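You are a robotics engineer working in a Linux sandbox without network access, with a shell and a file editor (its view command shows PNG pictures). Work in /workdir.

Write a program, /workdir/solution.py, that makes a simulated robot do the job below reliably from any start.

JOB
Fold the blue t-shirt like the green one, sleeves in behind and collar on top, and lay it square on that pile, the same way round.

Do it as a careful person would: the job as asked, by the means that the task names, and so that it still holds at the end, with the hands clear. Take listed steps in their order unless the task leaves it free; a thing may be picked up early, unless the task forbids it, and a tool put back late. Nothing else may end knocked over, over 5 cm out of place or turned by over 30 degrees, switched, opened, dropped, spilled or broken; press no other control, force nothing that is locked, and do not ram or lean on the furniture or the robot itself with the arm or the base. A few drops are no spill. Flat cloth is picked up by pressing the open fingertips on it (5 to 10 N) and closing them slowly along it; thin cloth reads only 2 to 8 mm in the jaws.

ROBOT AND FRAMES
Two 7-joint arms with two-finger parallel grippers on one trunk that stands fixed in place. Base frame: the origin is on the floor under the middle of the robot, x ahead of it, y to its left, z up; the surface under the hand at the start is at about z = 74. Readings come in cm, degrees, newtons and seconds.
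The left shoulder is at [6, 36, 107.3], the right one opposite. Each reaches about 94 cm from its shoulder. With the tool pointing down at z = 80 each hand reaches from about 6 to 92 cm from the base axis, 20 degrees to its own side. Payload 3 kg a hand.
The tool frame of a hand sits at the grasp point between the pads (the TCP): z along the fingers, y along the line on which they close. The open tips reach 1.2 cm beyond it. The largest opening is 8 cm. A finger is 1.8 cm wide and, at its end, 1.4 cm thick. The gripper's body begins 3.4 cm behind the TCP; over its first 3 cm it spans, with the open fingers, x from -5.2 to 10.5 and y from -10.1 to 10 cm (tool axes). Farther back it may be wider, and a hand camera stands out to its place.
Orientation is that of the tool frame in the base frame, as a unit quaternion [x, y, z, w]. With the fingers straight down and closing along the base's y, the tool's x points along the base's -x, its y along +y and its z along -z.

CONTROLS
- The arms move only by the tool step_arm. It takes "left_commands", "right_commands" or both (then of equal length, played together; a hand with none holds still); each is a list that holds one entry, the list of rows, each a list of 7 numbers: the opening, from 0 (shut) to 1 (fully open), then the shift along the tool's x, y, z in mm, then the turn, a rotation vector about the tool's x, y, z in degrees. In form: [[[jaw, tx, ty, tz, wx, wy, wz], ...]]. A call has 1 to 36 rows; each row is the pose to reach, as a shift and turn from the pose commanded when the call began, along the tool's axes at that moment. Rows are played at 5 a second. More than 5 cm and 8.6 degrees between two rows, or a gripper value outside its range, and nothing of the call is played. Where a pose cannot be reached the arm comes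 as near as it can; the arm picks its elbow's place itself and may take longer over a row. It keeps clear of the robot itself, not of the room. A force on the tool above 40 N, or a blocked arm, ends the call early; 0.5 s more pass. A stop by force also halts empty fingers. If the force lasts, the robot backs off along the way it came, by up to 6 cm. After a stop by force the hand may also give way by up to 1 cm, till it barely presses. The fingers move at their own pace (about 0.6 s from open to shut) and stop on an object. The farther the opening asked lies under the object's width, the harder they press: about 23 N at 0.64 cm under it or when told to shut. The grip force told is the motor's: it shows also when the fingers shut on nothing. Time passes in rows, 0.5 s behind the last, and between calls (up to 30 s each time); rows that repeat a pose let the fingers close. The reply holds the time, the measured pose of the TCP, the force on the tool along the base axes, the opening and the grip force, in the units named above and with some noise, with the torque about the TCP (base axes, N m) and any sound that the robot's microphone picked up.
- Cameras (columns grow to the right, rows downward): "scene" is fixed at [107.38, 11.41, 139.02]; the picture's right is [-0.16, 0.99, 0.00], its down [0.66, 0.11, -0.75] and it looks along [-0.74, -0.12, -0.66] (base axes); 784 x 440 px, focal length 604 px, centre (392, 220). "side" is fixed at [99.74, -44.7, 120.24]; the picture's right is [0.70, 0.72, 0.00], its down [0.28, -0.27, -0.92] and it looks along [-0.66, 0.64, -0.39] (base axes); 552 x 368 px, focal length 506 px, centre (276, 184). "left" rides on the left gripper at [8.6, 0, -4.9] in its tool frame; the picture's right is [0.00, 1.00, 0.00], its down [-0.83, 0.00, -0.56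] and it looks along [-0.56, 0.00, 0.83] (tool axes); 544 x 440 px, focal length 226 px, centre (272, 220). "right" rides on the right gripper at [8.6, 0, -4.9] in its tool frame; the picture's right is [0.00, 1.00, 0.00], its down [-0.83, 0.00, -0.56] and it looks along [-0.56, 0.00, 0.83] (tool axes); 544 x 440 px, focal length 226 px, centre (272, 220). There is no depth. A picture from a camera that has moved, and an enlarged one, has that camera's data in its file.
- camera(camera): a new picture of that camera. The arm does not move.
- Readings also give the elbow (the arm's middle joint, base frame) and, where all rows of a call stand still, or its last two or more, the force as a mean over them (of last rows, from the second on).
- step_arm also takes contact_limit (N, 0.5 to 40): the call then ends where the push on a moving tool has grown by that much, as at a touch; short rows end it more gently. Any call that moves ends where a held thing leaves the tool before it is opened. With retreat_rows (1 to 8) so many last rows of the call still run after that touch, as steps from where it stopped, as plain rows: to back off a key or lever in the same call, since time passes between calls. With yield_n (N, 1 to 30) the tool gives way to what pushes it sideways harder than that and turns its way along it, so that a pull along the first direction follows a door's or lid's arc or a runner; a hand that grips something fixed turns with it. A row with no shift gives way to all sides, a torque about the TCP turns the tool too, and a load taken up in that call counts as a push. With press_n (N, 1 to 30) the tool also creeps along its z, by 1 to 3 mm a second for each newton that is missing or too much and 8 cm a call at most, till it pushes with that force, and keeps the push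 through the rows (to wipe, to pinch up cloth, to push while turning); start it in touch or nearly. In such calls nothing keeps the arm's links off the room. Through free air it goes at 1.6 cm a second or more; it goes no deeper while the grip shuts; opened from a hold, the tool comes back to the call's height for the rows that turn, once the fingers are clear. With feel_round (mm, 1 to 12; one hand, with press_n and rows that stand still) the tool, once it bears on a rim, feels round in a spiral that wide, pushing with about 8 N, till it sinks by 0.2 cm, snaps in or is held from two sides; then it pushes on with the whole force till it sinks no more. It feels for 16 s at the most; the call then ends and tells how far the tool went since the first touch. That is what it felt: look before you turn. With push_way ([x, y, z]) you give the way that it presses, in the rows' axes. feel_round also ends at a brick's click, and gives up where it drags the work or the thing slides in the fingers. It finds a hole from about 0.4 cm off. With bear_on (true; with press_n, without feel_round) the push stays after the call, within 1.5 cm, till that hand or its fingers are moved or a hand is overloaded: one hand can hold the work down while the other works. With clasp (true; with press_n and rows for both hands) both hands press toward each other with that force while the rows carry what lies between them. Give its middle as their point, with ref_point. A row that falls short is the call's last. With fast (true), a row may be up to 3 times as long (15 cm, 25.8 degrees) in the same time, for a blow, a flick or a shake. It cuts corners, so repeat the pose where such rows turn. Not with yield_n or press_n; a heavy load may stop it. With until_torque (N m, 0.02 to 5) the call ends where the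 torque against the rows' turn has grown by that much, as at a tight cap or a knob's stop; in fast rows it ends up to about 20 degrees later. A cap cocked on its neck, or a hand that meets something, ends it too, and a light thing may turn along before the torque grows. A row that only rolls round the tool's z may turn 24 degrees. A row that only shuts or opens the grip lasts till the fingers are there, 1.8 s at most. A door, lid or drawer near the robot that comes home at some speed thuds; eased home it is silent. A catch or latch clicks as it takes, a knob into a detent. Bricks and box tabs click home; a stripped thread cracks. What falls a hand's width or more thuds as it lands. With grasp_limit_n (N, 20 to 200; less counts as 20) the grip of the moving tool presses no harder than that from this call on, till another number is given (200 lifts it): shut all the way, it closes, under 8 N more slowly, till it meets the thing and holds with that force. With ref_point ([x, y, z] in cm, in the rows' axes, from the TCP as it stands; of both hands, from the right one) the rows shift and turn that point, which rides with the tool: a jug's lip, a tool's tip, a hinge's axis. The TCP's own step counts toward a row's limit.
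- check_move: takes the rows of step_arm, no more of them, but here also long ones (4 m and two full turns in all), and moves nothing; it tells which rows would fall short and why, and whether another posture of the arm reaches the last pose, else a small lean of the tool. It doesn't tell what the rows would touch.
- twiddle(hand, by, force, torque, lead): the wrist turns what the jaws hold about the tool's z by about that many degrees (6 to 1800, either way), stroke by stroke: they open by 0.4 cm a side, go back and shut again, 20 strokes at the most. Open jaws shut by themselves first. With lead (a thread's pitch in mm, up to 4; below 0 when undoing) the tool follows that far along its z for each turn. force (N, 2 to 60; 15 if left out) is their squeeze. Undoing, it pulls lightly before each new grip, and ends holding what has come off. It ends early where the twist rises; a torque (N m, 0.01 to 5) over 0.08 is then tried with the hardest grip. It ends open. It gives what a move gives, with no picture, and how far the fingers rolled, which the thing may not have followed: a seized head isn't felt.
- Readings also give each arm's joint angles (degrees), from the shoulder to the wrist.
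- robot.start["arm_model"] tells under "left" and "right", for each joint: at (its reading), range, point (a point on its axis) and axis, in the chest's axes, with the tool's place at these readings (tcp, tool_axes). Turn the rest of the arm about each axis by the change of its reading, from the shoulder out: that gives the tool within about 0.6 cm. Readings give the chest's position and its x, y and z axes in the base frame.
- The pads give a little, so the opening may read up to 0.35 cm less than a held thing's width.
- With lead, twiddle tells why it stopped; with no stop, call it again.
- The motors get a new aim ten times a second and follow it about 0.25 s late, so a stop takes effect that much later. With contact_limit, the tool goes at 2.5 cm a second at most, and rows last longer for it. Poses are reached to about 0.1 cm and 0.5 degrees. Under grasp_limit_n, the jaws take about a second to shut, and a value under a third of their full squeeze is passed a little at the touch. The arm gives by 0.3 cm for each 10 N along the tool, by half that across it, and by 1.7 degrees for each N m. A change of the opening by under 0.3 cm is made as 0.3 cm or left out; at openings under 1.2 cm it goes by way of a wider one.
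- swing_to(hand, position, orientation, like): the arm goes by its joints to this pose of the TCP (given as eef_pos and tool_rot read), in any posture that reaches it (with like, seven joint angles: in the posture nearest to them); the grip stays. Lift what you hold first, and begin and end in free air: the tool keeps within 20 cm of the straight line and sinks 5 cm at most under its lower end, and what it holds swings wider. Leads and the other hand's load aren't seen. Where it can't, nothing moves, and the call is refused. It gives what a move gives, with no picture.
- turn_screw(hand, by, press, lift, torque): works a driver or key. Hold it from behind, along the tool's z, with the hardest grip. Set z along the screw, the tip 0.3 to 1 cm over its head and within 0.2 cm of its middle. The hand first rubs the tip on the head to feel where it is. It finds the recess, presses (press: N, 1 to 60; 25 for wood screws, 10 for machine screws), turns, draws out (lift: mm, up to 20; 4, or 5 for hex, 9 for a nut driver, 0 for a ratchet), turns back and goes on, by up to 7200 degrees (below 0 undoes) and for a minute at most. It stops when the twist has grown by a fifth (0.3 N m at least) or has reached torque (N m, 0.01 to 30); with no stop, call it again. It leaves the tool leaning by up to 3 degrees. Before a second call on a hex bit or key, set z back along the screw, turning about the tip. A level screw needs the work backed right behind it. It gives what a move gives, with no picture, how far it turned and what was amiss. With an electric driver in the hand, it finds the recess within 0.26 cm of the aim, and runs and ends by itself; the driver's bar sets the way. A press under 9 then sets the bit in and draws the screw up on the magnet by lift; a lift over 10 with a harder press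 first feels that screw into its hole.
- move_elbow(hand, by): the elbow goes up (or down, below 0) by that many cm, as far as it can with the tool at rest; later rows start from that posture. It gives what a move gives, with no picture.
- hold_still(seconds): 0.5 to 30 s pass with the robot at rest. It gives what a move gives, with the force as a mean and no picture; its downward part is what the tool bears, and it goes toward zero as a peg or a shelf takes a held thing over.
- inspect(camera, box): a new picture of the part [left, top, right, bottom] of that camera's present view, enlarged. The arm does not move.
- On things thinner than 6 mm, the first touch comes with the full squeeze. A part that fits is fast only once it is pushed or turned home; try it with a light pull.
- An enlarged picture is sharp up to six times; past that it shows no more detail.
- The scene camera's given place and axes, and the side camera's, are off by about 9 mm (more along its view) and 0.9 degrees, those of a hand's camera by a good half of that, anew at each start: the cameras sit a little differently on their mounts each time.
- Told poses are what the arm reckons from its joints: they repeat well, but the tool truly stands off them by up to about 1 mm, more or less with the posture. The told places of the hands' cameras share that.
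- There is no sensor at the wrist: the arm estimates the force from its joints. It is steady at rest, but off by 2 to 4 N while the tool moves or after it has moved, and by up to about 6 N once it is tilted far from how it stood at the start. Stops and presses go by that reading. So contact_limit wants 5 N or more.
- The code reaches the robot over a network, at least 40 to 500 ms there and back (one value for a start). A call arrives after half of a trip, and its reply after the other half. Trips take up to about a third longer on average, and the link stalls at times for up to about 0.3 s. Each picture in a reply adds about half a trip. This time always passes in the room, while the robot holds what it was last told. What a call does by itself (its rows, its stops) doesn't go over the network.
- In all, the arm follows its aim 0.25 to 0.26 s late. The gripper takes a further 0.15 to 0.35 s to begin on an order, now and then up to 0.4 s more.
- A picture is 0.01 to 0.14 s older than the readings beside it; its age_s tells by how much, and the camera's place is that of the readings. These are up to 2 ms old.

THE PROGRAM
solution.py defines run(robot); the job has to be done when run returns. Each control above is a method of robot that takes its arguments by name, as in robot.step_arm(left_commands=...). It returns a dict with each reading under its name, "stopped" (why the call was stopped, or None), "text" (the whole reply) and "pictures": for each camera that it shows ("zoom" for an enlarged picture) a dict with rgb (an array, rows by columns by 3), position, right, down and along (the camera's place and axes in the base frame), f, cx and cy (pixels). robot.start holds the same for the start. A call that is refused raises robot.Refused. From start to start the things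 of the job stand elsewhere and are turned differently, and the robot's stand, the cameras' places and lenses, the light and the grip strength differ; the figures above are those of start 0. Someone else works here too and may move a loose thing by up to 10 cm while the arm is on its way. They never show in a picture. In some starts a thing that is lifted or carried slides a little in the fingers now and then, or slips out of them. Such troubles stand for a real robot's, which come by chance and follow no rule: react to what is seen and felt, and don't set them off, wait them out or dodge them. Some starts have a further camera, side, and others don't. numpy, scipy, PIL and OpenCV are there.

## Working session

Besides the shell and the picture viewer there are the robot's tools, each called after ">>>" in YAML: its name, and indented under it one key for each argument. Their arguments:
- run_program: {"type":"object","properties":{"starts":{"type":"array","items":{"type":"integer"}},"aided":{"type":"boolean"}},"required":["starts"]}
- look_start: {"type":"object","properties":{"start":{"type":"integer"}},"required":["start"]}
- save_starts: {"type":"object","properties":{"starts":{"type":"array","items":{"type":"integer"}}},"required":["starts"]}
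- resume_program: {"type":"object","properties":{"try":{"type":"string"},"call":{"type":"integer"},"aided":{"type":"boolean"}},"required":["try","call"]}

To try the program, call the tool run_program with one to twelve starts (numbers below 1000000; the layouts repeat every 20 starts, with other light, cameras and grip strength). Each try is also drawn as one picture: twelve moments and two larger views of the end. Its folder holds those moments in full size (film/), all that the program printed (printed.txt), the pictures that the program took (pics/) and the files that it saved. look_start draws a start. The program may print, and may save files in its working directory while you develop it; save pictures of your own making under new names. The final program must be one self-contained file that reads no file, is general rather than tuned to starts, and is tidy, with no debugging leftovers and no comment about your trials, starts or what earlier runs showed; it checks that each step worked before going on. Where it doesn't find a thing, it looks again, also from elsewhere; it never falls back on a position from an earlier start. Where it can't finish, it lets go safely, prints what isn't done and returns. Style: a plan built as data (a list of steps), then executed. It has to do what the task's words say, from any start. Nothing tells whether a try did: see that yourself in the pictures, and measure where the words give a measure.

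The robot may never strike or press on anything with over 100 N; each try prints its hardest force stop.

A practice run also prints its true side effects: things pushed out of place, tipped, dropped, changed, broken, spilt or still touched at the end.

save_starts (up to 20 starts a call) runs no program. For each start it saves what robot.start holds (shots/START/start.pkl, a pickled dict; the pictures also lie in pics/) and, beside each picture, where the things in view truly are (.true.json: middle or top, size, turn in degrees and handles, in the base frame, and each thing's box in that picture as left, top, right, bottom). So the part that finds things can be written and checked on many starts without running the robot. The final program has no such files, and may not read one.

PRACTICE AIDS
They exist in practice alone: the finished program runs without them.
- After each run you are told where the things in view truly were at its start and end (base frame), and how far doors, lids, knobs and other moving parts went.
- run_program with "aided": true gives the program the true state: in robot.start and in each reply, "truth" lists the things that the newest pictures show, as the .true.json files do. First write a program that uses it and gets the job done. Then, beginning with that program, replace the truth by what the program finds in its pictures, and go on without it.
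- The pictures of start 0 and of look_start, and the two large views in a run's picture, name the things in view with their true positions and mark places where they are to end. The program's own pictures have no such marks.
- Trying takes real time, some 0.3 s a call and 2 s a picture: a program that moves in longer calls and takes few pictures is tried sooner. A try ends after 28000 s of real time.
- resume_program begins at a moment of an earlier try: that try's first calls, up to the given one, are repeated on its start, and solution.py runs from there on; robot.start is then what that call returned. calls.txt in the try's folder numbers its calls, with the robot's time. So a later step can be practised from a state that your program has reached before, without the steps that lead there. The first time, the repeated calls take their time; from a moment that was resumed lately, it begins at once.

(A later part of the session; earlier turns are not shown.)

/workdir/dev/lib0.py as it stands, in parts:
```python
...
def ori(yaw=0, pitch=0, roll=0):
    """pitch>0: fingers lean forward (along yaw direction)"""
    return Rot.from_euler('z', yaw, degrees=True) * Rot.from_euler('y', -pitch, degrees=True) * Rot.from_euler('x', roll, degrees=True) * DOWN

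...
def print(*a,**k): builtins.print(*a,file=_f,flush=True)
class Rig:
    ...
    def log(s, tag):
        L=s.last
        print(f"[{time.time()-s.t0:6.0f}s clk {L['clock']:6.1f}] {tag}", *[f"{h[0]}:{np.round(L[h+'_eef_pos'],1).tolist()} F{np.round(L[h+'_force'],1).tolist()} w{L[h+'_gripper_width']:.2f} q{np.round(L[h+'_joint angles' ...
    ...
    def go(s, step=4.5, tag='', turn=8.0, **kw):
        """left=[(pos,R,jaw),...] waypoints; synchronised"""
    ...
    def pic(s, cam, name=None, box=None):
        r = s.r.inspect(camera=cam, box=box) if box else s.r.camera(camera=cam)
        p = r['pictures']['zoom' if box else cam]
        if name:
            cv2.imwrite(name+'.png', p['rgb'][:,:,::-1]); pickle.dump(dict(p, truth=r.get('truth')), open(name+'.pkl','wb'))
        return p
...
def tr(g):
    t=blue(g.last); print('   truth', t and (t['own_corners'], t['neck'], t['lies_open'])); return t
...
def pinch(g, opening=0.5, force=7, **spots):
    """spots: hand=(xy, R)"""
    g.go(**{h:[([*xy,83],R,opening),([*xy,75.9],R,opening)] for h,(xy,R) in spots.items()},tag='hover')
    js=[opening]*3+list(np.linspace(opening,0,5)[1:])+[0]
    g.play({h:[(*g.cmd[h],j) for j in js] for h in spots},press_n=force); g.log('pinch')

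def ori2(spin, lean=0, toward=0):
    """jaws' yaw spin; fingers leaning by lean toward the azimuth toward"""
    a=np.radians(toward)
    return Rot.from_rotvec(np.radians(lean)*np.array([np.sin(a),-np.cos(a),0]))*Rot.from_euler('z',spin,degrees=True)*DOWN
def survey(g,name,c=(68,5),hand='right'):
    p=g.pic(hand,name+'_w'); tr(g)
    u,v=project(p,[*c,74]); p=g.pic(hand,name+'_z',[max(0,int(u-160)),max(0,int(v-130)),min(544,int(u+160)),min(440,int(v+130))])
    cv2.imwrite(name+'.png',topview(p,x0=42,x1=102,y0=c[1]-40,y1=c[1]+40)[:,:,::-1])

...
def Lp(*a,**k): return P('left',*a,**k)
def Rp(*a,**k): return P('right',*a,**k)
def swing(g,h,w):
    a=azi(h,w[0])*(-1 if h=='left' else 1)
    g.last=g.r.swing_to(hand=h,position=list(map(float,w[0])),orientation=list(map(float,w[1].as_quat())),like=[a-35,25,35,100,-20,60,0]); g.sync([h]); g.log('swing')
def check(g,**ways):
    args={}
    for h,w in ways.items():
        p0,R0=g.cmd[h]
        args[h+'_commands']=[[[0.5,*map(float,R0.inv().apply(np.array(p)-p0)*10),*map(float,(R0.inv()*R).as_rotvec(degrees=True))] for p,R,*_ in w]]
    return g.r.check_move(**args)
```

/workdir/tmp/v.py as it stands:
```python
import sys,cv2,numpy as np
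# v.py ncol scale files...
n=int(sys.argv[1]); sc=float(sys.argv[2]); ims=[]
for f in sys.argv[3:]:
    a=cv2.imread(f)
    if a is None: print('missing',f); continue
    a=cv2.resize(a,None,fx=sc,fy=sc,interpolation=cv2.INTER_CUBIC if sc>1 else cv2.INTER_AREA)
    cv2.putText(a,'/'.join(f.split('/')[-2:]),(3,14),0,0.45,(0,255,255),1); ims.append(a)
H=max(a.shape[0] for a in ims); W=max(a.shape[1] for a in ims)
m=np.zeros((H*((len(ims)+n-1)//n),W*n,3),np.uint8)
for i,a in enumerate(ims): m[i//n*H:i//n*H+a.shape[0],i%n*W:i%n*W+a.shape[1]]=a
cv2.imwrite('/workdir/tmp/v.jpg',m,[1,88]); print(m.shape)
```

View /workdir/tmp/v.jpg

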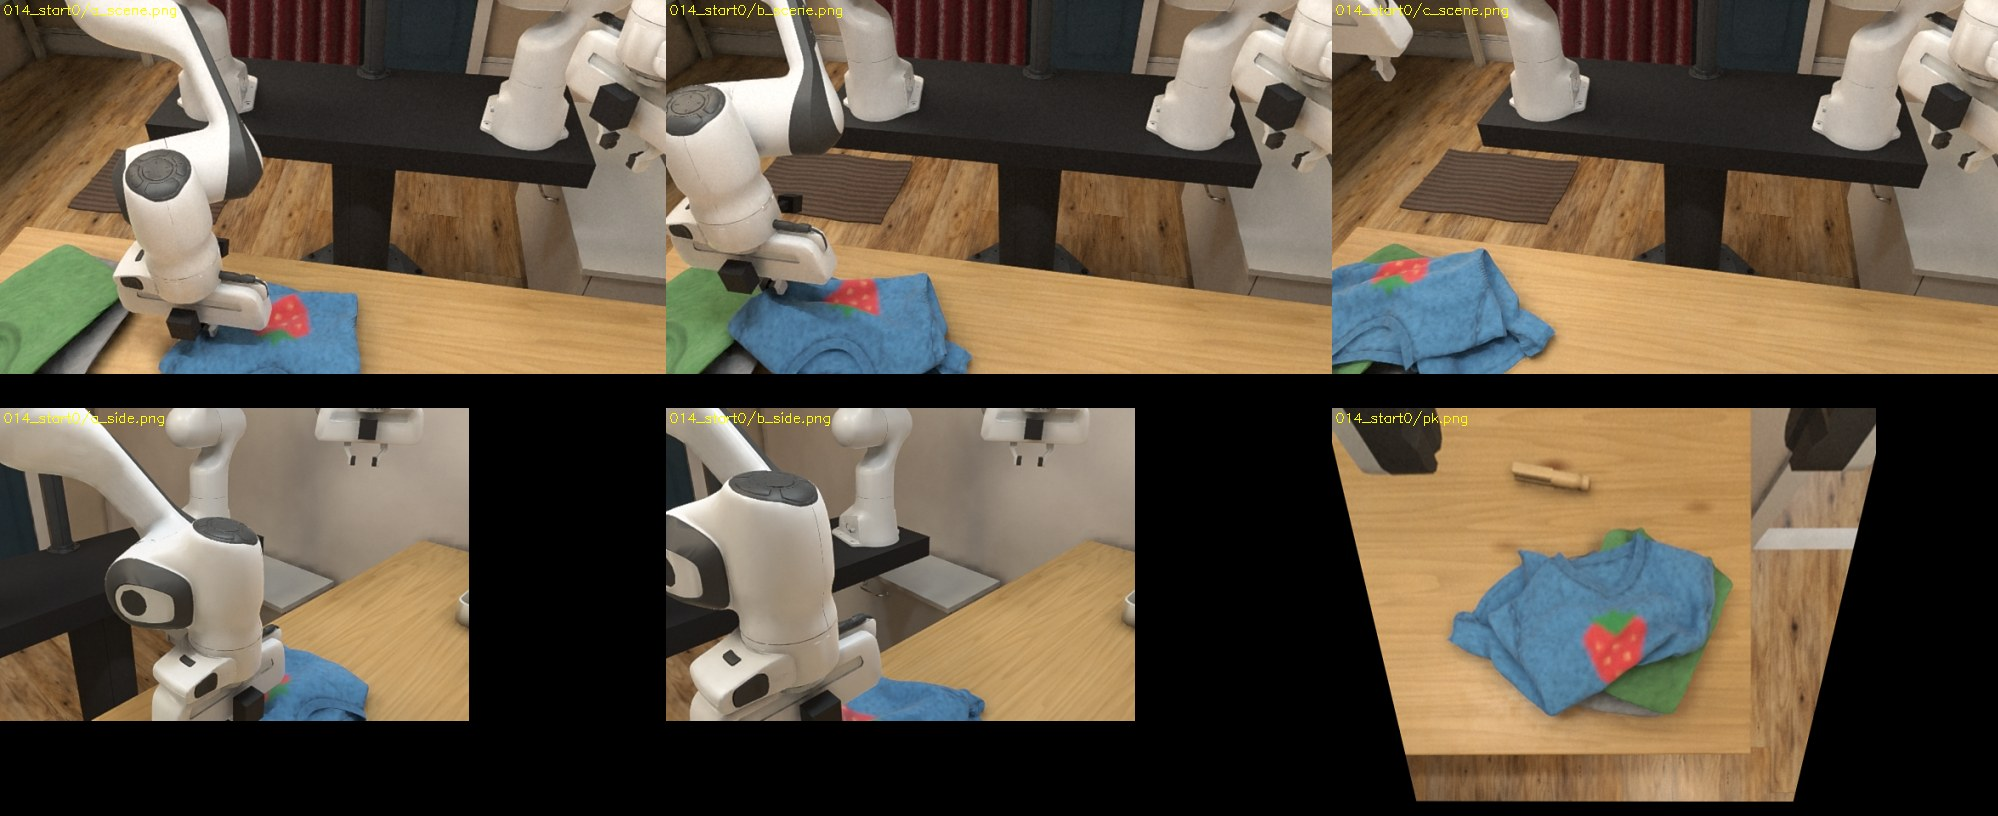

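```bash
cd /workdir; cat > dev/e12.py <<'EOF'
def run(robot):
    g=Rig(robot)
    swing(g,'right',Rp([54,-10,100])); swing(g,'left',Lp([58,25,100]))
    pinch(g,opening=0.4,left=((54,19.2),ori(0)),right=((54.7,-7.8),ori(0)))
    tr(g)
    h=13.2; y=5
    g.go(left=[([54,19.2,90],),Lp([60,y+h,122],35,0),Lp([45,y+h,122],25,0)],right=[([54.7,-7.8,90],),Rp([60,y-h,122],35,0),Rp([45,y-h,122],25,0)],tag='lift')
    g.pic('scene','h1'); tr(g)
    g.go(left=[Lp([44,y+h,84],10,0),Lp([80,y+h,80],20,0),Lp([88,y+h,79],35,0),(None,None,0.5),Lp([80,y+h,90],30,0),Lp([60,35,110],0)],right=[Rp([44,y-h,84],10,0),Rp([80,y-h,80],20,0),Rp([88,y-h,79],35,0),(None,None,0.5),Rp([80,y-h,90],30,0),([60,-5,112],ori(0,-10),1)],tag='lay')
    survey(g,'top')
    g.log('end')
EOF
cat dev/lib0.py dev/e12.py > solution.py
```

```text
(no output)
```

>>> resume_program:
  try: "006_start0"
  call: 35
  aided: true

```text
start 0: the program ran to its end; ended at 122 s after 9 calls; force stops 0; side effects: none; picture: runs/015_start0/film.png
truly, at the start (base frame, cm): blue t-shirt middle [68.2, 2.8, 76.6], its own corners (two of the hem, then the upper outer ends) [[70.1, 2.5, 74.1], [65.6, 7.4, 74.1], [62.8, 10.6, 74.5], [76.1, -3.2, 74.1]], the middle of its top edge [66.0, 14.0, 74.1], 24% lying open; folded green t-shirt middle [67.4, -37.0, 77.1], turned -96.0 degrees; folded grey t-shirt middle [68.4, -37.3, 75.0], turned -99.0 degrees
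truly, at the end (base frame, cm): blue t-shirt middle [66.2, -8.6, 74.5], its own corners (two of the hem, then the upper outer ends) [[64.6, -10.5, 77.4], [86.8, -9.2, 76.1], [65.5, -25.6, 75.1], [49.3, 7.2, 69.1]], the middle of its top edge [52.1, -17.7, 74.2], 52% lying open; tub middle [85.0, 45.5, 76.5], turned -90.0 degrees
```

```bash
cd /workdir; d=runs/015_start0; cat $d/log.txt | cut -c1-330;  python tmp/v.py 3 1 $d/h1.png $d/top.png $d/top_z.png
```

```text
[     5s clk   91.5] swing l:[60.0,34.9,109.7]F[0.0,0.1,-1.0]w8.01q[128,4,-128,117,3,65,-1] r:[54.0,-10.0,100.0]F[1.2,0.6,-0.5]w8.01q[17,4,12,124,-1,52,1] 
[    10s clk   96.5] swing l:[58.0,25.0,100.0]F[-0.5,-0.1,0.3]w8.01q[10,2,2,127,0,51,0] r:[54.0,-10.0,100.0]F[0.6,0.4,0.6]w8.01q[17,4,12,124,-1,52,1] 
[    14s clk   98.9] hover l:[54.0,19.2,76.0]F[0.9,-0.3,-1.2]w3.25q[16,29,2,133,-4,17,22] r:[54.8,-7.8,76.0]F[-2.4,2.1,0.9]w3.20q[24,35,5,122,-8,23,36] 
[    65s clk  107.3] pinch l:[54.2,19.1,75.4]F[0.3,-2.7,6.3]w0.77q[16,30,2,133,-4,16,22] r:[54.8,-7.7,75.4]F[-1.4,1.3,8.4]w0.32q[24,36,5,122,-8,22,36] 
   truth ([[51.7, 20.0, 74.9], [53.2, -8.7, 74.9], [84.8, -15.9, 75.3], [81.4, 28.8, 75.3]], [77.1, 5.2, 74.6], 0.75)
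[    86s clk  111.5] lift l:[45.2,18.1,121.6]F[0.5,-1.9,-1.0]w0.00q[17,-38,6,141,5,52,20] r:[45.3,-8.0,121.7]F[1.5,0.1,-1.4]w0.32q[23,-29,10,134,8,50,30] 
   truth ([[37.1, -10.5, 93.8], [44.1, -8.1, 119.9], [36.4, -11.4, 92.3], [36.3, 1.4, 75.1]], [44.7, -10.7, 80.8], 0.12)
[   132s clk  120.5] lay l:[60.2,34.9,109.6]F[0.2,-1.1,0.8]w4.00q[-6,-2,7,117,0,65,0] r:[60.2,-5.0,111.6]F[-0.7,-0.2,1.5]w8.01q[15,19,16,86,0,85,31] 
   truth ([[64.6, -10.5, 77.4], [86.8, -9.2, 76.1], [65.5, -25.6, 75.1], [49.3, 7.2, 69.1]], [52.1, -17.7, 74.2], 0.52)
[   135s clk  120.5] end l:[60.2,34.9,109.6]F[0.2,-1.1,0.8]w4.00q[-6,-2,7,117,0,65,0] r:[60.2,-5.0,111.6]F[-0.7,-0.2,1.5]w8.01q[15,19,16,86,0,85,31] 
(480, 2352, 3)
```

View /workdir/tmp/v.jpg

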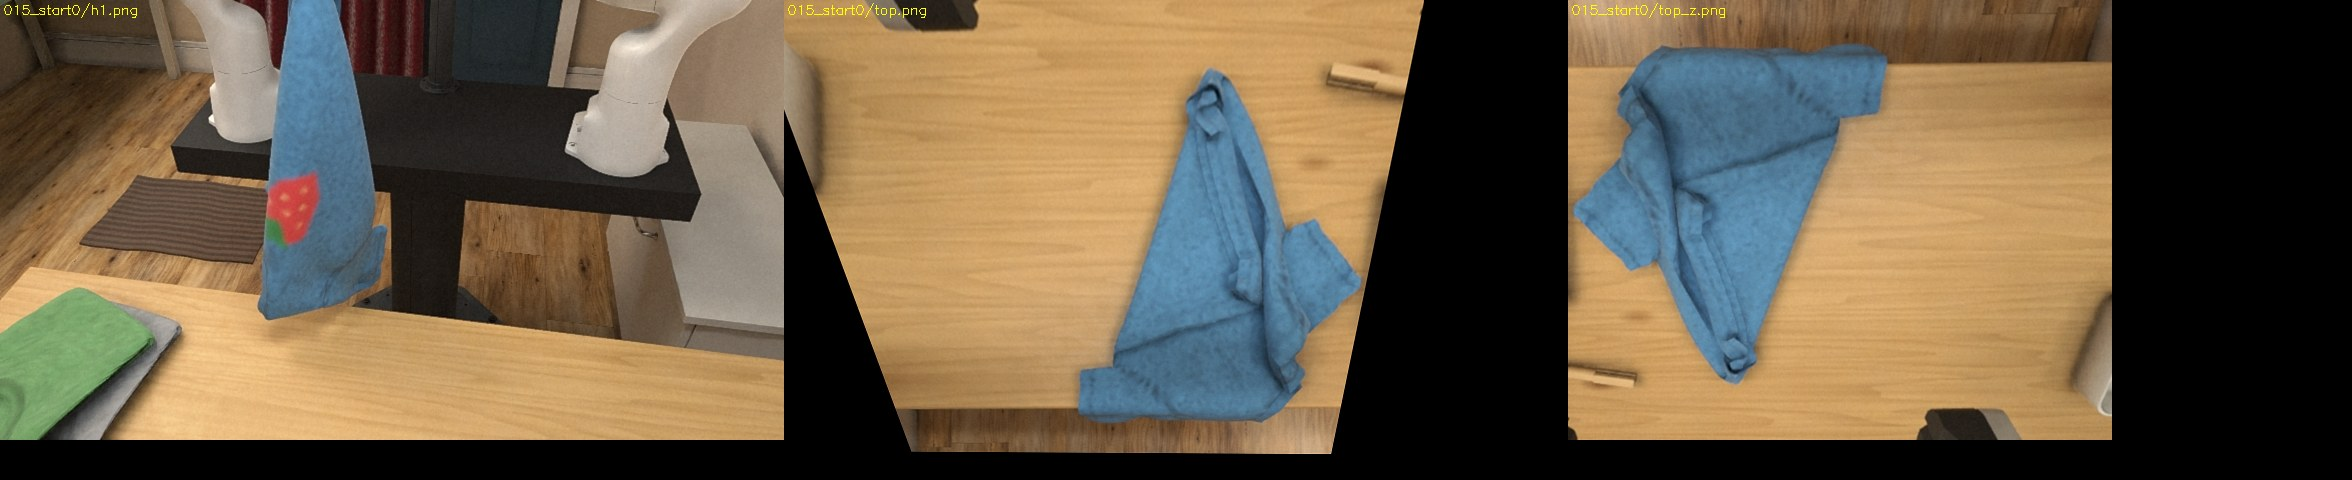

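```bash
cd /workdir; grep -h -E "pinch|lift|stretch|grasp" runs/00[2-9]_start0/log.txt runs/01[0-4]_start0/log.txt runs/00[2-6]_start0/printed.txt 2>/dev/null | cut -c1-230; ls runs/015_start0 runs/015_start0/film; cat runs/015_start0/printed.txt
```

```text
[    36s clk  152.6] pinch l:[53.4,-4.2,75.6]F[0.3,-1.0,8.4]w0.31q[47,41,-9,116,-41,11,81] r:[84.8,-3.8,75.7]F[-0.6,1.0,6.6]w0.31q[14,82,20,40,-26,41,8] 
[    51s clk  155.7] lift l:[52.5,8.1,87.0]F[-1.0,-0.4,-2.5]w0.31q[85,30,-60,136,-70,-6,107] r:[84.5,7.9,87.0]F[-2.2,2.1,-0.9]w0.29q[19,73,16,51,-32,14,17] 
[   116s clk  176.1] pinch l:[60.2,35.1,104.4]F[1.6,0.5,0.2]w3.20q[6,1,-5,122,0,58,0] r:[71.0,5.0,75.5]F[-1.8,2.0,7.0]w0.83q[16,71,29,59,-33,57,-45] 
[   132s clk  178.8] lift l:[60.2,35.1,104.4]F[1.3,1.1,0.6]w3.20q[6,1,-5,122,0,58,0] r:[71.2,5.0,100.6]F[-1.7,1.2,1.2]w0.41q[15,52,33,55,-26,80,-48] 
[    61s clk  178.1] pinch l:[71.0,12.8,75.8]F[1.2,-0.8,7.1]w0.83q[10,50,9,94,14,33,-86] r:[71.0,-3.8,75.8]F[0.0,-1.3,7.0]w0.24q[0,60,29,85,-18,36,-61] 
[    86s clk  182.6] lift l:[78.9,13.1,98.4]F[2.1,0.2,-0.7]w0.82q[8,43,9,69,9,64,-79] r:[78.8,-4.3,98.6]F[-2.5,1.7,-1.1]w0.24q[3,54,33,57,-13,68,-64] 
[    69s clk  205.8] pinch l:[55.2,35.0,104.5]F[-0.3,-0.3,0.6]w3.21q[-2,-8,3,132,1,56,-60] r:[67.9,-5.5,75.9]F[-1.9,1.0,7.0]w0.85q[10,52,19,90,-22,42,39] 
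[   123s clk   19.3] lift l:[45.0, 40.0, 110.0] F[0.1, 0.1, 0.4] w8.01 r:[66.4, -3.6, 126.5] F[-1.6, 0.4, -0.5] w0.78 
right hand out of reach, approached as far as the arm can: row 13 (row 13: the arm is stretched; short by 4.2 cm and 0.0 degrees)
[    48s clk   32.1] grasp l:[68.3, -8.1, 106.3] F[1.6, 0.6, -1.9] w0.31 r:[66.5, -3.5, 126.5] F[-1.3, 3.2, -0.3] w0.78 
[   104s clk   39.4] lift l:[63.9, 8.0, 140.1] F[0.1, -0.5, -2.9] w0.31 r:[50.0, -35.1, 110.0] F[1.3, 2.4, 1.9] w8.01 
[    49s clk   55.8] pinch l:[66.4, 28.2, 75.7] F[1.5, -0.6, 7.5] w0.37 r:[64.7, 14.4, 76.0] F[-0.3, 1.5, 6.5] w0.66 
[    71s clk   59.4] lift l:[65.6, 11.1, 124.6] F[0.6, -17.8, -2.8] w0.27 r:[66.0, -11.0, 124.6] F[-0.4, 19.9, 1.9] w0.65 
[    47s clk   48.3] grasp l:[63.8, 8.0, 140.1] F[0.1, -0.3, -2.8] w0.31 r:[56.9, 1.6, 99.4] F[-3.0, 3.5, -2.4] w0.26 
[    82s clk   51.5] stretch l:[46.1, 25.8, 109.8] F[1.1, 0.2, -0.9] w0.31 r:[46.1, -15.9, 110.0] F[0.5, 0.8, 0.3] w0.26 
[    59s clk   72.4] pinch l:[54.9, 17.8, 75.6] F[0.6, 0.4, 6.7] w0.42 r:[79.1, -15.8, 75.7] F[-3.5, 1.6, 5.7] w0.32 
[    84s clk   76.3] stretch l:[46.1, 26.9, 114.6] F[1.6, -0.2, -1.1] w0.41 r:[46.1, -16.9, 114.6] F[0.8, 0.8, -1.6] w0.31 
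runs/015_start0:
calls.txt
film
film.png
h1.pkl
h1.png
log.txt
pics
printed.txt
solution.py
top.png
top_w.pkl
top_w.png
top_z.pkl
top_z.png

runs/015_start0/film:
00_85s.png
01_91s.png
02_91s.png
03_99s.png
04_99s.png
05_107s.png
06_107s.png
07_112s.png
08_112s.png
09_120s.png
10_120s.png
11_122s.png
```

View /workdir/runs/015_start0/film.png

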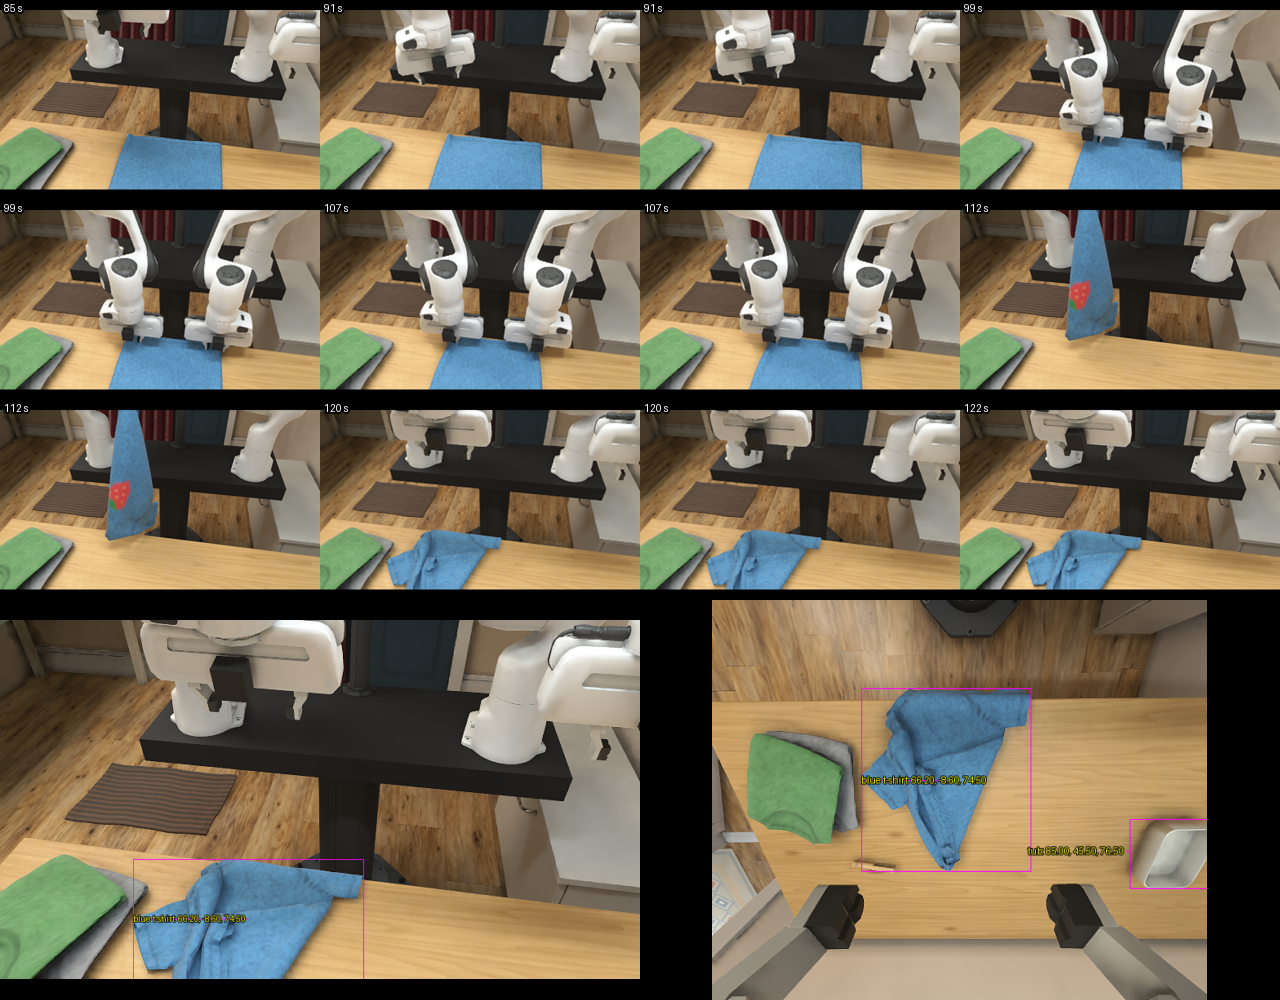

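```bash
cd /workdir; for r in 008 009 010 012; do echo == $r; cat runs/${r}_start0/printed.txt runs/${r}_start0/log.txt 2>/dev/null | grep -E "pinch|lift|stretch|hover" | cut -c1-230; done; cat runs/009_start0/calls.txt | tail -12; cat runs/015_start0/calls.txt | tail -12
```

```text
== 008
[    10s clk   96.6] hover l:[81.9,26.5,75.9]F[-0.4,-1.2,0.7]w3.16q[20,61,-16,77,23,34,-12] r:[53.8,19.1,75.9]F[0.5,1.4,0.5]w3.20q[64,55,-17,87,25,31,-14] 
[    23s clk   99.5] pinch l:[82.2,26.5,75.7]F[-0.1,0.8,5.4]w0.31q[20,61,-16,76,23,33,-12] r:[54.0,19.2,75.6]F[-1.0,0.1,6.3]w0.19q[63,56,-16,87,25,30,-14] 
[    48s clk  105.4] stretch l:[46.1,23.4,121.8]F[0.0,-0.4,-0.8]w0.29q[20,-40,-2,142,-1,53,1] r:[46.3,-6.9,121.7]F[-1.4,1.5,-0.1]w0.19q[68,-29,-27,131,-19,52,14] 
== 009
[    11s clk   98.2] hover l:[54.0,19.2,75.9]F[-0.5,-0.5,0.2]w3.25q[28,30,-7,133,10,17,12] r:[54.7,-7.8,75.9]F[0.3,1.2,0.6]w3.20q[33,35,-2,122,3,23,28] 
[    30s clk  101.9] pinch l:[54.1,19.2,75.4]F[0.0,-1.9,7.8]w0.26q[27,30,-6,133,11,17,11] r:[54.7,-7.8,75.5]F[-3.5,2.3,6.5]w0.26q[32,35,-2,122,3,23,28] 
[    52s clk  106.4] lift l:[88.0,18.1,121.7]F[-0.7,-0.8,-2.0]w0.26q[21,30,-10,81,13,9,4] r:[87.8,-8.3,121.8]F[-0.8,2.0,-0.7]w0.24q[22,35,-4,73,4,12,16] 
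== 010
[     9s clk  120.5] hover l:[86.5,13.9,76.0]F[-0.6,-1.1,-0.8]w3.04q[1,76,26,53,-36,37,14] r:[53.0,14.0,76.0]F[-2.6,2.1,1.8]w3.20q[50,50,-3,92,4,39,44] 
[    43s clk  128.9] pinch l:[86.9,13.7,75.6]F[0.8,-0.1,7.8]w0.65q[2,78,26,50,-35,37,13] r:[53.1,14.1,75.5]F[-0.2,0.0,7.0]w0.27q[50,50,-4,91,4,39,44] 
[    54s clk  131.3] lift l:[86.4,1.1,87.9]F[-1.1,-1.3,-2.5]w0.32q[10,66,18,63,-44,11,28] r:[52.5,0.9,88.2]F[1.2,2.8,-1.0]w0.27q[44,23,-6,118,3,39,36] 
[    89s clk  146.3] hover l:[52.4,-1.4,84.8]F[0.9,-1.3,-0.7]w3.23q[1,34,39,115,-32,42,57] r:[84.4,-5.0,82.7]F[-1.4,0.3,-0.2]w3.20q[13,67,15,56,-19,39,8]  left hand out of reach, approached as far as the arm can: row 7 (row 7: the
[    92s clk  149.2] pinch l:[52.5,-1.4,83.2]F[-0.6,-0.1,-1.0]w0.00q[2,36,37,115,-34,40,58] r:[84.8,-4.9,81.4]F[-1.0,3.3,0.4]w0.00q[14,70,15,52,-19,40,7] 
[    96s clk  152.8] lift l:[52.4,6.5,87.3]F[0.0,-0.3,-0.8]w0.00q[-9,24,41,126,-26,38,50] r:[84.6,7.9,88.5]F[-0.5,1.1,0.4]w0.00q[17,72,21,51,-40,16,21]  left hand out of reach, approached as far as the arm can: row 7 (row 7: the a
== 012
[    11s clk  148.6] hover l:[53.0,-4.1,76.0]F[-0.8,0.0,-0.5]w3.23q[47,40,-9,117,-41,11,80] r:[84.5,-3.9,75.9]F[-2.4,1.5,-1.0]w3.20q[13,80,20,44,-26,40,9] 
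[    36s clk  152.6] pinch l:[53.4,-4.2,75.6]F[0.3,-1.0,8.4]w0.31q[47,41,-9,116,-41,11,81] r:[84.8,-3.8,75.7]F[-0.6,1.0,6.6]w0.31q[14,82,20,40,-26,41,8] 
[    51s clk  155.7] lift l:[52.5,8.1,87.0]F[-1.0,-0.4,-2.5]w0.31q[85,30,-60,136,-70,-6,107] r:[84.5,7.9,87.0]F[-2.2,2.1,-0.9]w0.29q[19,73,16,51,-32,14,17] 
[    83s clk  168.1] hover l:[60.2,35.1,104.4]F[1.4,0.0,0.1]w3.20q[6,1,-5,122,0,58,0] r:[70.9,5.0,75.6]F[0.3,2.2,1.3]w4.00q[15,70,29,59,-33,58,-45] 
[   116s clk  176.1] pinch l:[60.2,35.1,104.4]F[1.6,0.5,0.2]w3.20q[6,1,-5,122,0,58,0] r:[71.0,5.0,75.5]F[-1.8,2.0,7.0]w0.83q[16,71,29,59,-33,57,-45] 
[   132s clk  178.8] lift l:[60.2,35.1,104.4]F[1.3,1.1,0.6]w3.20q[6,1,-5,122,0,58,0] r:[71.2,5.0,100.6]F[-1.7,1.2,1.2]w0.41q[15,52,33,55,-26,80,-48] 
33 84.9 s step_arm
34 85.3 s camera
35 85.9 s inspect
36 91.1 s swing_to
37 95.9 s swing_to
38 98.2 s step_arm
39 101.9 s step_arm
40 106.4 s step_arm
41 106.8 s camera
42 113.5 s step_arm
43 113.9 s camera
44 114.5 s inspect
33 84.9 s step_arm
34 85.3 s camera
35 85.9 s inspect
36 91.5 s swing_to
37 96.5 s swing_to
38 98.9 s step_arm
39 107.3 s step_arm
40 111.5 s step_arm
41 111.9 s camera
42 120.5 s step_arm
43 120.8 s camera
44 121.5 s inspect
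```

```bash
cd /workdir; python - <<'EOF'
import re
s=open('dev/e12.py').read()
s=s.replace("left=((54,19.2),ori(0))","left=((54,18.6),ori(0))").replace("[54,19.2,90]","[54,18.6,90]").replace("h=13.2","h=12.9")
s=s.replace("    g.pic('scene','h1'); tr(g)\n","    g.pic('scene','h1'); tr(g)\n    if min(g.last['left_gripper_width'],g.last['right_gripper_width'])<0.1: return\n")
open('dev/e12.py','w').write(s)
EOF
cat dev/lib0.py dev/e12.py > solution.py
```

```text
(no output)
```

>>> resume_program:
  try: "006_start0"
  call: 35
  aided: true

```text
start 0: the program ran to its end; ended at 118 s after 9 calls; force stops 0; side effects: none; picture: runs/016_start0/film.png
truly, at the start (base frame, cm): blue t-shirt middle [68.2, 2.8, 76.6], its own corners (two of the hem, then the upper outer ends) [[70.1, 2.5, 74.1], [65.6, 7.4, 74.1], [62.8, 10.6, 74.5], [76.1, -3.2, 74.1]], the middle of its top edge [66.0, 14.0, 74.1], 24% lying open; folded green t-shirt middle [67.4, -37.0, 77.1], turned -96.0 degrees; folded grey t-shirt middle [68.4, -37.3, 75.0], turned -99.0 degrees
truly, at the end (base frame, cm): blue t-shirt middle [73.9, 5.7, 74.4], its own corners (two of the hem, then the upper outer ends) [[86.4, 19.9, 75.0], [87.5, -8.1, 76.0], [62.2, -9.8, 76.7], [62.7, 23.2, 76.1]], the middle of its top edge [54.6, 5.1, 74.2], 85% lying open; tub middle [85.0, 45.5, 76.5], turned -90.0 degrees
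```

```bash
cd /workdir; d=runs/016_start0; cat $d/log.txt | cut -c1-330;  python tmp/v.py 3 1 $d/h1.png $d/top.png $d/top_z.png
```

```text
[     5s clk   91.5] swing l:[60.0,34.9,109.7]F[-0.3,0.1,-0.4]w8.01q[128,4,-128,117,3,65,-1] r:[54.0,-10.0,100.0]F[1.1,0.4,-0.9]w8.01q[15,4,13,124,-1,52,1] 
[    10s clk   96.5] swing l:[58.1,25.0,100.0]F[-0.2,-0.9,0.2]w8.01q[13,2,-1,127,0,51,0] r:[54.0,-10.0,100.0]F[0.5,0.5,-0.1]w8.01q[15,4,13,124,-1,52,1] 
[    15s clk   99.0] hover l:[54.0,18.6,75.9]F[0.9,-0.5,-1.6]w3.25q[19,30,1,133,-2,17,21] r:[54.8,-7.8,75.8]F[-0.8,2.0,-0.2]w3.20q[23,35,6,122,-9,23,36] 
[    41s clk  103.6] pinch l:[54.1,18.4,75.4]F[0.7,-0.2,7.4]w0.36q[19,30,1,133,-2,16,21] r:[54.8,-7.7,75.4]F[-1.4,1.5,6.3]w0.26q[23,36,6,122,-9,23,36] 
   truth ([[51.7, 19.9, 74.5], [53.2, -8.8, 74.9], [84.7, -15.9, 75.2], [81.5, 28.7, 75.3]], [77.2, 5.1, 74.6], 0.75)
[    66s clk  107.8] lift l:[45.3,17.8,121.8]F[1.6,-0.3,-2.3]w0.34q[19,-37,5,140,4,53,22] r:[45.0,-8.0,121.8]F[-0.6,-0.7,0.4]w0.26q[22,-29,11,134,9,50,29] 
   truth ([[43.3, 19.0, 119.6], [43.9, -8.2, 119.0], [43.1, -12.2, 90.6], [45.1, 23.7, 90.2]], [41.1, 4.6, 83.9], 0.17)
[   125s clk  117.1] lay l:[60.2,34.9,109.7]F[0.0,-0.2,-0.6]w4.05q[-3,-2,4,117,0,65,0] r:[60.0,-5.2,111.7]F[0.0,1.6,0.8]w8.01q[15,18,16,87,0,84,31] 
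   truth ([[86.4, 19.9, 75.0], [87.5, -8.1, 76.0], [62.2, -9.8, 76.7], [62.7, 23.2, 76.1]], [54.6, 5.1, 74.2], 0.85)
[   129s clk  117.1] end l:[60.2,34.9,109.7]F[0.0,-0.2,-0.6]w4.05q[-3,-2,4,117,0,65,0] r:[60.0,-5.2,111.7]F[0.0,1.6,0.8]w8.01q[15,18,16,87,0,84,31] 
(480, 2352, 3)
```

View /workdir/tmp/v.jpg

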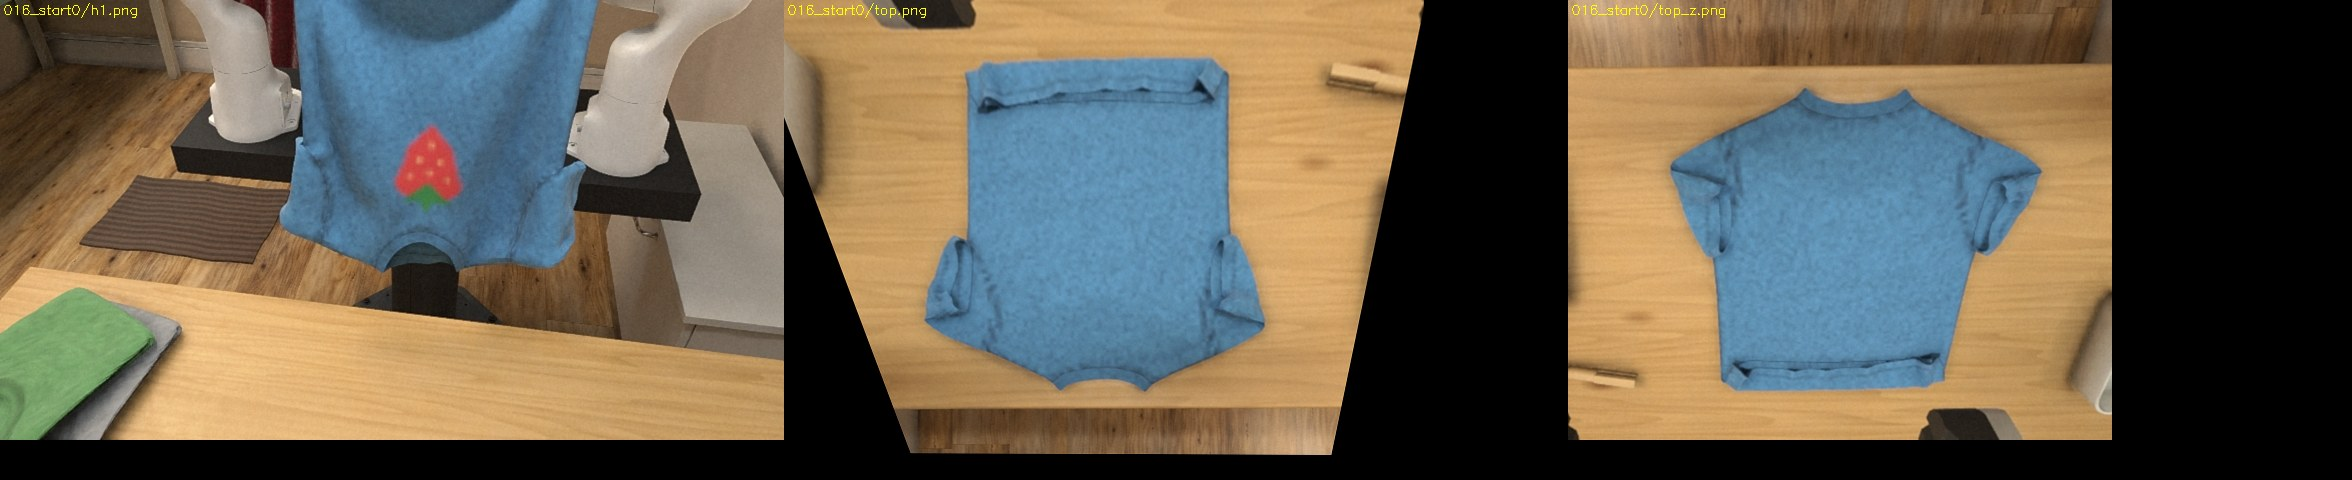

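```bash
cd /workdir; cat > dev/e13.py <<'EOF'
def run(robot):
    g=Rig(robot)
    yl,yr=18.6,-8.2
    swing(g,'right',([62,-14,100],ori(90,10))); swing(g,'left',([62,24,100],ori(-90,10)))
    pinch(g,opening=0.4,left=((73.5,yl),ori(-90,10)),right=((73.5,yr),ori(90,10)))
    w=lambda x,z,j=None,dy=0:dict(left=([x,yl+dy,z],None,j),right=([x,yr+dy,z],None,j))
    def seq(*ws): return {h:[a[h] for a in ws] for h in ('left','right')}
    g.go(**seq(w(73.5,106),w(79,103,dy=-8),w(79,103,dy=-8),w(79,103,dy=-8)),step=3,tag='lift')
    g.pic('side','l_side'); g.pic('scene','l_scene'); tr(g)
    if min(g.last['left_gripper_width'],g.last['right_gripper_width'])<0.1: return
    g.go(**seq(w(79,96,dy=-8),w(60,77.5,dy=-8),w(58,76.5,dy=-8),w(58,76.5,0.4,dy=-8),w(58,86,dy=-8)),step=2.5,tag='lay')
    g.go(left=[Lp([55,35,105],0,-60)],right=[([60,-10,112],ori(0,-10),1)],tag='away')
    survey(g,'pk',(68,-3))
    for spin in (0,180):
        swing(g,'right',([74,-30,100],ori(spin))); swing(g,'left',([50,15,100],ori(0,20)))
        for y in (6,-4,-12,-20):
            out=[]
            for nm,R,Rf in (('p20',ori(0,20),ori(spin)),('p20r',ori(0,20),ori2(spin,15,90)),('p20f',ori(0,20),ori2(spin,15,0)),('v',ori(0,0),ori(spin)),('l',ori(0,20,15),ori2(spin,15,90)),('l2',ori(0,20,-15),ori2(spin,15,90))):
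                t=check(g,right=[([76,y,86],Rf),([76,y,75.5],Rf)],left=[([60,y,86],R),([60,y,75.5],R)])['text']
                out.append(nm+':'+('MEET' if 'meet' in t else 'short' if 'short' in t else 'ok'))
            print(spin,y,out)
    g.log('end')
EOF
cat dev/lib0.py dev/e13.py > solution.py
```

```text
(no output)
```

>>> resume_program:
  try: "006_start0"
  call: 35
  aided: true

```text
start 0: the program ran to its end; ended at 155 s after 63 calls; force stops 0; side effects: none; picture: runs/017_start0/film.png
truly, at the start (base frame, cm): blue t-shirt middle [68.2, 2.8, 76.6], its own corners (two of the hem, then the upper outer ends) [[70.1, 2.5, 74.1], [65.6, 7.4, 74.1], [62.8, 10.6, 74.5], [76.1, -3.2, 74.1]], the middle of its top edge [66.0, 14.0, 74.1], 24% lying open; folded green t-shirt middle [67.4, -37.0, 77.1], turned -96.0 degrees; folded grey t-shirt middle [68.4, -37.3, 75.0], turned -99.0 degrees
truly, at the end (base frame, cm): blue t-shirt middle [67.0, -2.5, 74.8], its own corners (two of the hem, then the upper outer ends) [[74.4, 12.3, 74.1], [76.4, -16.7, 75.1], [67.5, -22.2, 74.1], [65.4, 15.0, 74.1]], the middle of its top edge [77.9, -2.3, 74.8], 49% lying open; folded green t-shirt middle [69.5, -39.8, 77.1], turned -114.0 degrees; folded grey t-shirt middle [68.6, -37.4, 75.0], turned -100.0 degrees; wooden peg middle [90.0, -27.5, 74.8], turned -10.0 degrees
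```

```bash
cd /workdir; d=runs/017_start0; cat $d/log.txt | cut -c1-330;  python tmp/v.py 3 1 $d/l_side.png $d/l_scene.png $d/pk.png
```

```text
[     7s clk   93.2] swing l:[60.0,34.9,109.7]F[0.6,-0.1,0.2]w8.01q[128,4,-128,117,3,65,-1] r:[62.0,-14.0,100.0]F[-2.2,0.5,-0.5]w8.01q[-47,35,74,114,-30,55,-50] 
[    15s clk  100.7] swing l:[62.0,24.1,100.0]F[0.5,-0.9,0.2]w8.01q[-66,47,86,117,-43,62,-51] r:[62.0,-14.0,100.0]F[-1.0,0.0,1.2]w8.01q[-47,35,74,114,-30,55,-50] 
[    20s clk  103.0] hover l:[73.5,18.5,76.0]F[-0.3,1.3,0.4]w3.25q[-30,72,55,87,-57,52,-51] r:[73.5,-8.1,76.0]F[-1.2,1.0,1.2]w3.20q[-13,69,46,79,-45,48,-50] 
[    37s clk  106.1] pinch l:[73.5,18.4,75.6]F[0.9,1.5,6.4]w0.32q[-30,72,55,86,-57,51,-51] r:[73.6,-8.0,75.6]F[-0.7,1.3,5.0]w0.41q[-12,69,45,78,-45,48,-50] 
[    61s clk  110.4] lift l:[79.0,10.6,102.6]F[-0.4,-0.8,-0.7]w0.31q[-14,61,64,57,-44,81,-56] r:[79.0,-16.3,102.5]F[-1.1,-0.6,0.7]w0.41q[-19,54,56,65,-34,76,-62] 
   truth ([[75.5, 12.1, 80.0], [76.8, -17.3, 81.0], [76.1, -20.8, 87.8], [77.2, 14.3, 87.5]], [79.5, -2.3, 81.4], 0.13)
[    98s clk  117.0] lay l:[58.0,10.7,85.6]F[1.2,0.2,-1.1]w3.21q[-41,52,66,120,-57,46,-32] r:[57.9,-16.3,85.6]F[0.1,1.5,0.5]w3.21q[-42,39,59,126,-42,36,-45] 
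[   101s clk  120.3] away l:[55.0,35.0,104.7]F[-0.9,-1.4,0.0]w3.21q[-96,38,106,129,-40,69,-29] r:[60.0,-10.1,111.6]F[-0.7,0.0,0.0]w8.01q[-24,22,57,92,-13,84,35] 
   truth ([[74.4, 12.3, 74.1], [76.4, -16.7, 75.1], [67.5, -22.2, 74.1], [65.4, 15.0, 74.1]], [77.9, -2.3, 74.8], 0.49)
[   106s clk  123.5] swing l:[55.0,35.0,104.6]F[0.6,-0.5,-0.4]w3.21q[-96,38,106,129,-40,69,-29] r:[74.0,-30.0,100.0]F[-0.2,0.8,1.3]w8.01q[-17,30,27,91,-14,63,13] 
[   110s clk  128.3] swing l:[50.0,15.0,100.0]F[-1.3,-0.3,0.1]w3.21q[35,-11,-10,148,-24,26,45] r:[74.0,-30.0,100.0]F[-0.7,-0.8,0.0]w8.01q[-17,30,26,91,-14,63,13] 
0 6 ['p20:short', 'p20r:ok', 'p20f:MEET', 'v:MEET', 'l:MEET', 'l2:ok']
0 -4 ['p20:MEET', 'p20r:ok', 'p20f:MEET', 'v:MEET', 'l:MEET', 'l2:ok']
0 -12 ['p20:MEET', 'p20r:ok', 'p20f:MEET', 'v:MEET', 'l:MEET', 'l2:ok']
0 -20 ['p20:MEET', 'p20r:ok', 'p20f:MEET', 'v:MEET', 'l:MEET', 'l2:ok']
[   148s clk  143.2] swing l:[50.0,15.0,100.0]F[-1.4,-0.3,-1.0]w3.21q[35,-11,-10,148,-24,26,45] r:[74.0,-30.1,100.0]F[-1.0,0.3,-1.1]w8.01q[-48,61,81,87,-61,83,-145] 
[   149s clk  144.4] swing l:[50.0,15.0,100.0]F[-1.4,-0.4,-0.9]w3.21q[35,-11,-10,148,-24,26,45] r:[74.0,-30.1,100.0]F[-0.9,0.2,-0.9]w8.01q[-48,61,81,87,-61,83,-145] 
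180 6 ['p20:short', 'p20r:ok', 'p20f:MEET', 'v:MEET', 'l:MEET', 'l2:ok']
180 -4 ['p20:ok', 'p20r:ok', 'p20f:MEET', 'v:MEET', 'l:ok', 'l2:ok']
180 -12 ['p20:ok', 'p20r:ok', 'p20f:MEET', 'v:MEET', 'l:MEET', 'l2:ok']
180 -20 ['p20:MEET', 'p20r:ok', 'p20f:MEET', 'v:MEET', 'l:MEET', 'l2:ok']
[   178s clk  144.4] end l:[50.0,15.0,100.0]F[-1.4,-0.4,-0.9]w3.21q[35,-11,-10,148,-24,26,45] r:[74.0,-30.1,100.0]F[-0.9,0.2,-0.9]w8.01q[-48,61,81,87,-61,83,-145] 
(480, 2352, 3)
```

View /workdir/tmp/v.jpg

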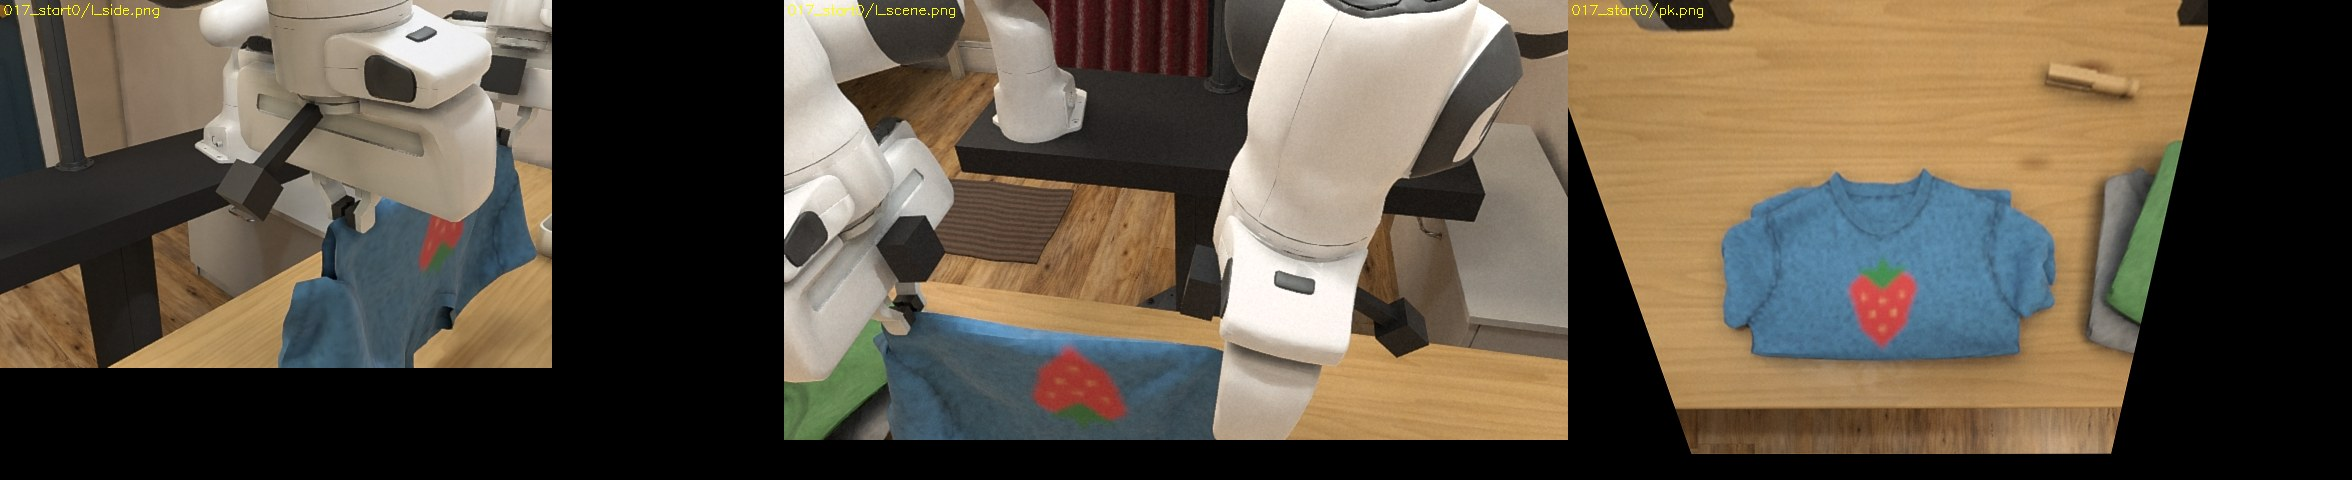

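```bash
cd /workdir; grep -n -v check_move runs/017_start0/calls.txt | tail -22 | cut -c1-50; cat > dev/e14.py <<'EOF'
def tuck(g,xf,xn,yf,s,name,H=11):
    Rf=ori2(0,12,90); Rn=ori(0,20)
    pinch(g,opening=0.35,right=((xf,yf),Rf),left=((xn,yf),Rn))
    f=lambda y,z:([xf+0.3,y,z],Rf,None)
    n=lambda y,z:([xn-0.3,y,z],Rn,None)
    g.go(**{h:[w(yf-s*1.5,80.5),w(yf-s*(H-2),75.5+H)] for h,w in (('right',f),('left',n))},step=3,tag='lift')
    g.pic('side',name+'_side'); g.pic('scene',name+'_scene')
    g.go(**{h:[w(yf-s*(H-3),73.5+H),w(yf-s*1,78.5),w(yf+s*0.7,77),(None,None,0.35),w(yf+s*0.7,86)] for h,w in (('right',f),('left',n))},step=2.5,tag='lay')
    g.go(left=[([50,20,100],)],tag='away')
    g.go(right=[([60,-10,112],ori(0,-10),1)],tag='away')
    survey(g,name,(68,-3))
def run(robot):
    g=Rig(robot)
    swing(g,'right',([74,-20,100],ori(0))); swing(g,'left',([52,15,100],ori(0,20)))
    g.go(right=[([76.3,0,92],ori2(0,12,90))],left=[([57,8,92],)])
    tuck(g,76.3,59.7,5.4,1,'t1')
    g.go(right=[([76.3,-14,92],ori2(0,12,90))]); g.go(left=[([57,-6,92],)])
    tuck(g,76.3,59.7,-10.6,-1,'t2')
    g.log('end')
EOF
cat dev/lib0.py dev/e14.py > solution.py
```

```text
29:29 64.2 s step_arm
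30:30 72.4 s step_arm
31:31 76.3 s step_arm
32:32 76.7 s camera
33:33 84.9 s step_arm
34:34 85.3 s camera
35:35 85.9 s inspect
36:36 93.2 s swing_to
37:37 100.7 s swing_to
38:38 103.0 s step_arm
39:39 106.1 s step_arm
40:40 110.4 s step_arm
41:41 110.8 s camera
42:42 111.5 s camera
43:43 117.0 s step_arm
44:44 120.3 s step_arm
45:45 120.7 s camera
46:46 121.2 s inspect
47:47 123.5 s swing_to
48:48 128.3 s swing_to
73:73 143.2 s swing_to
74:74 144.4 s swing_to
```

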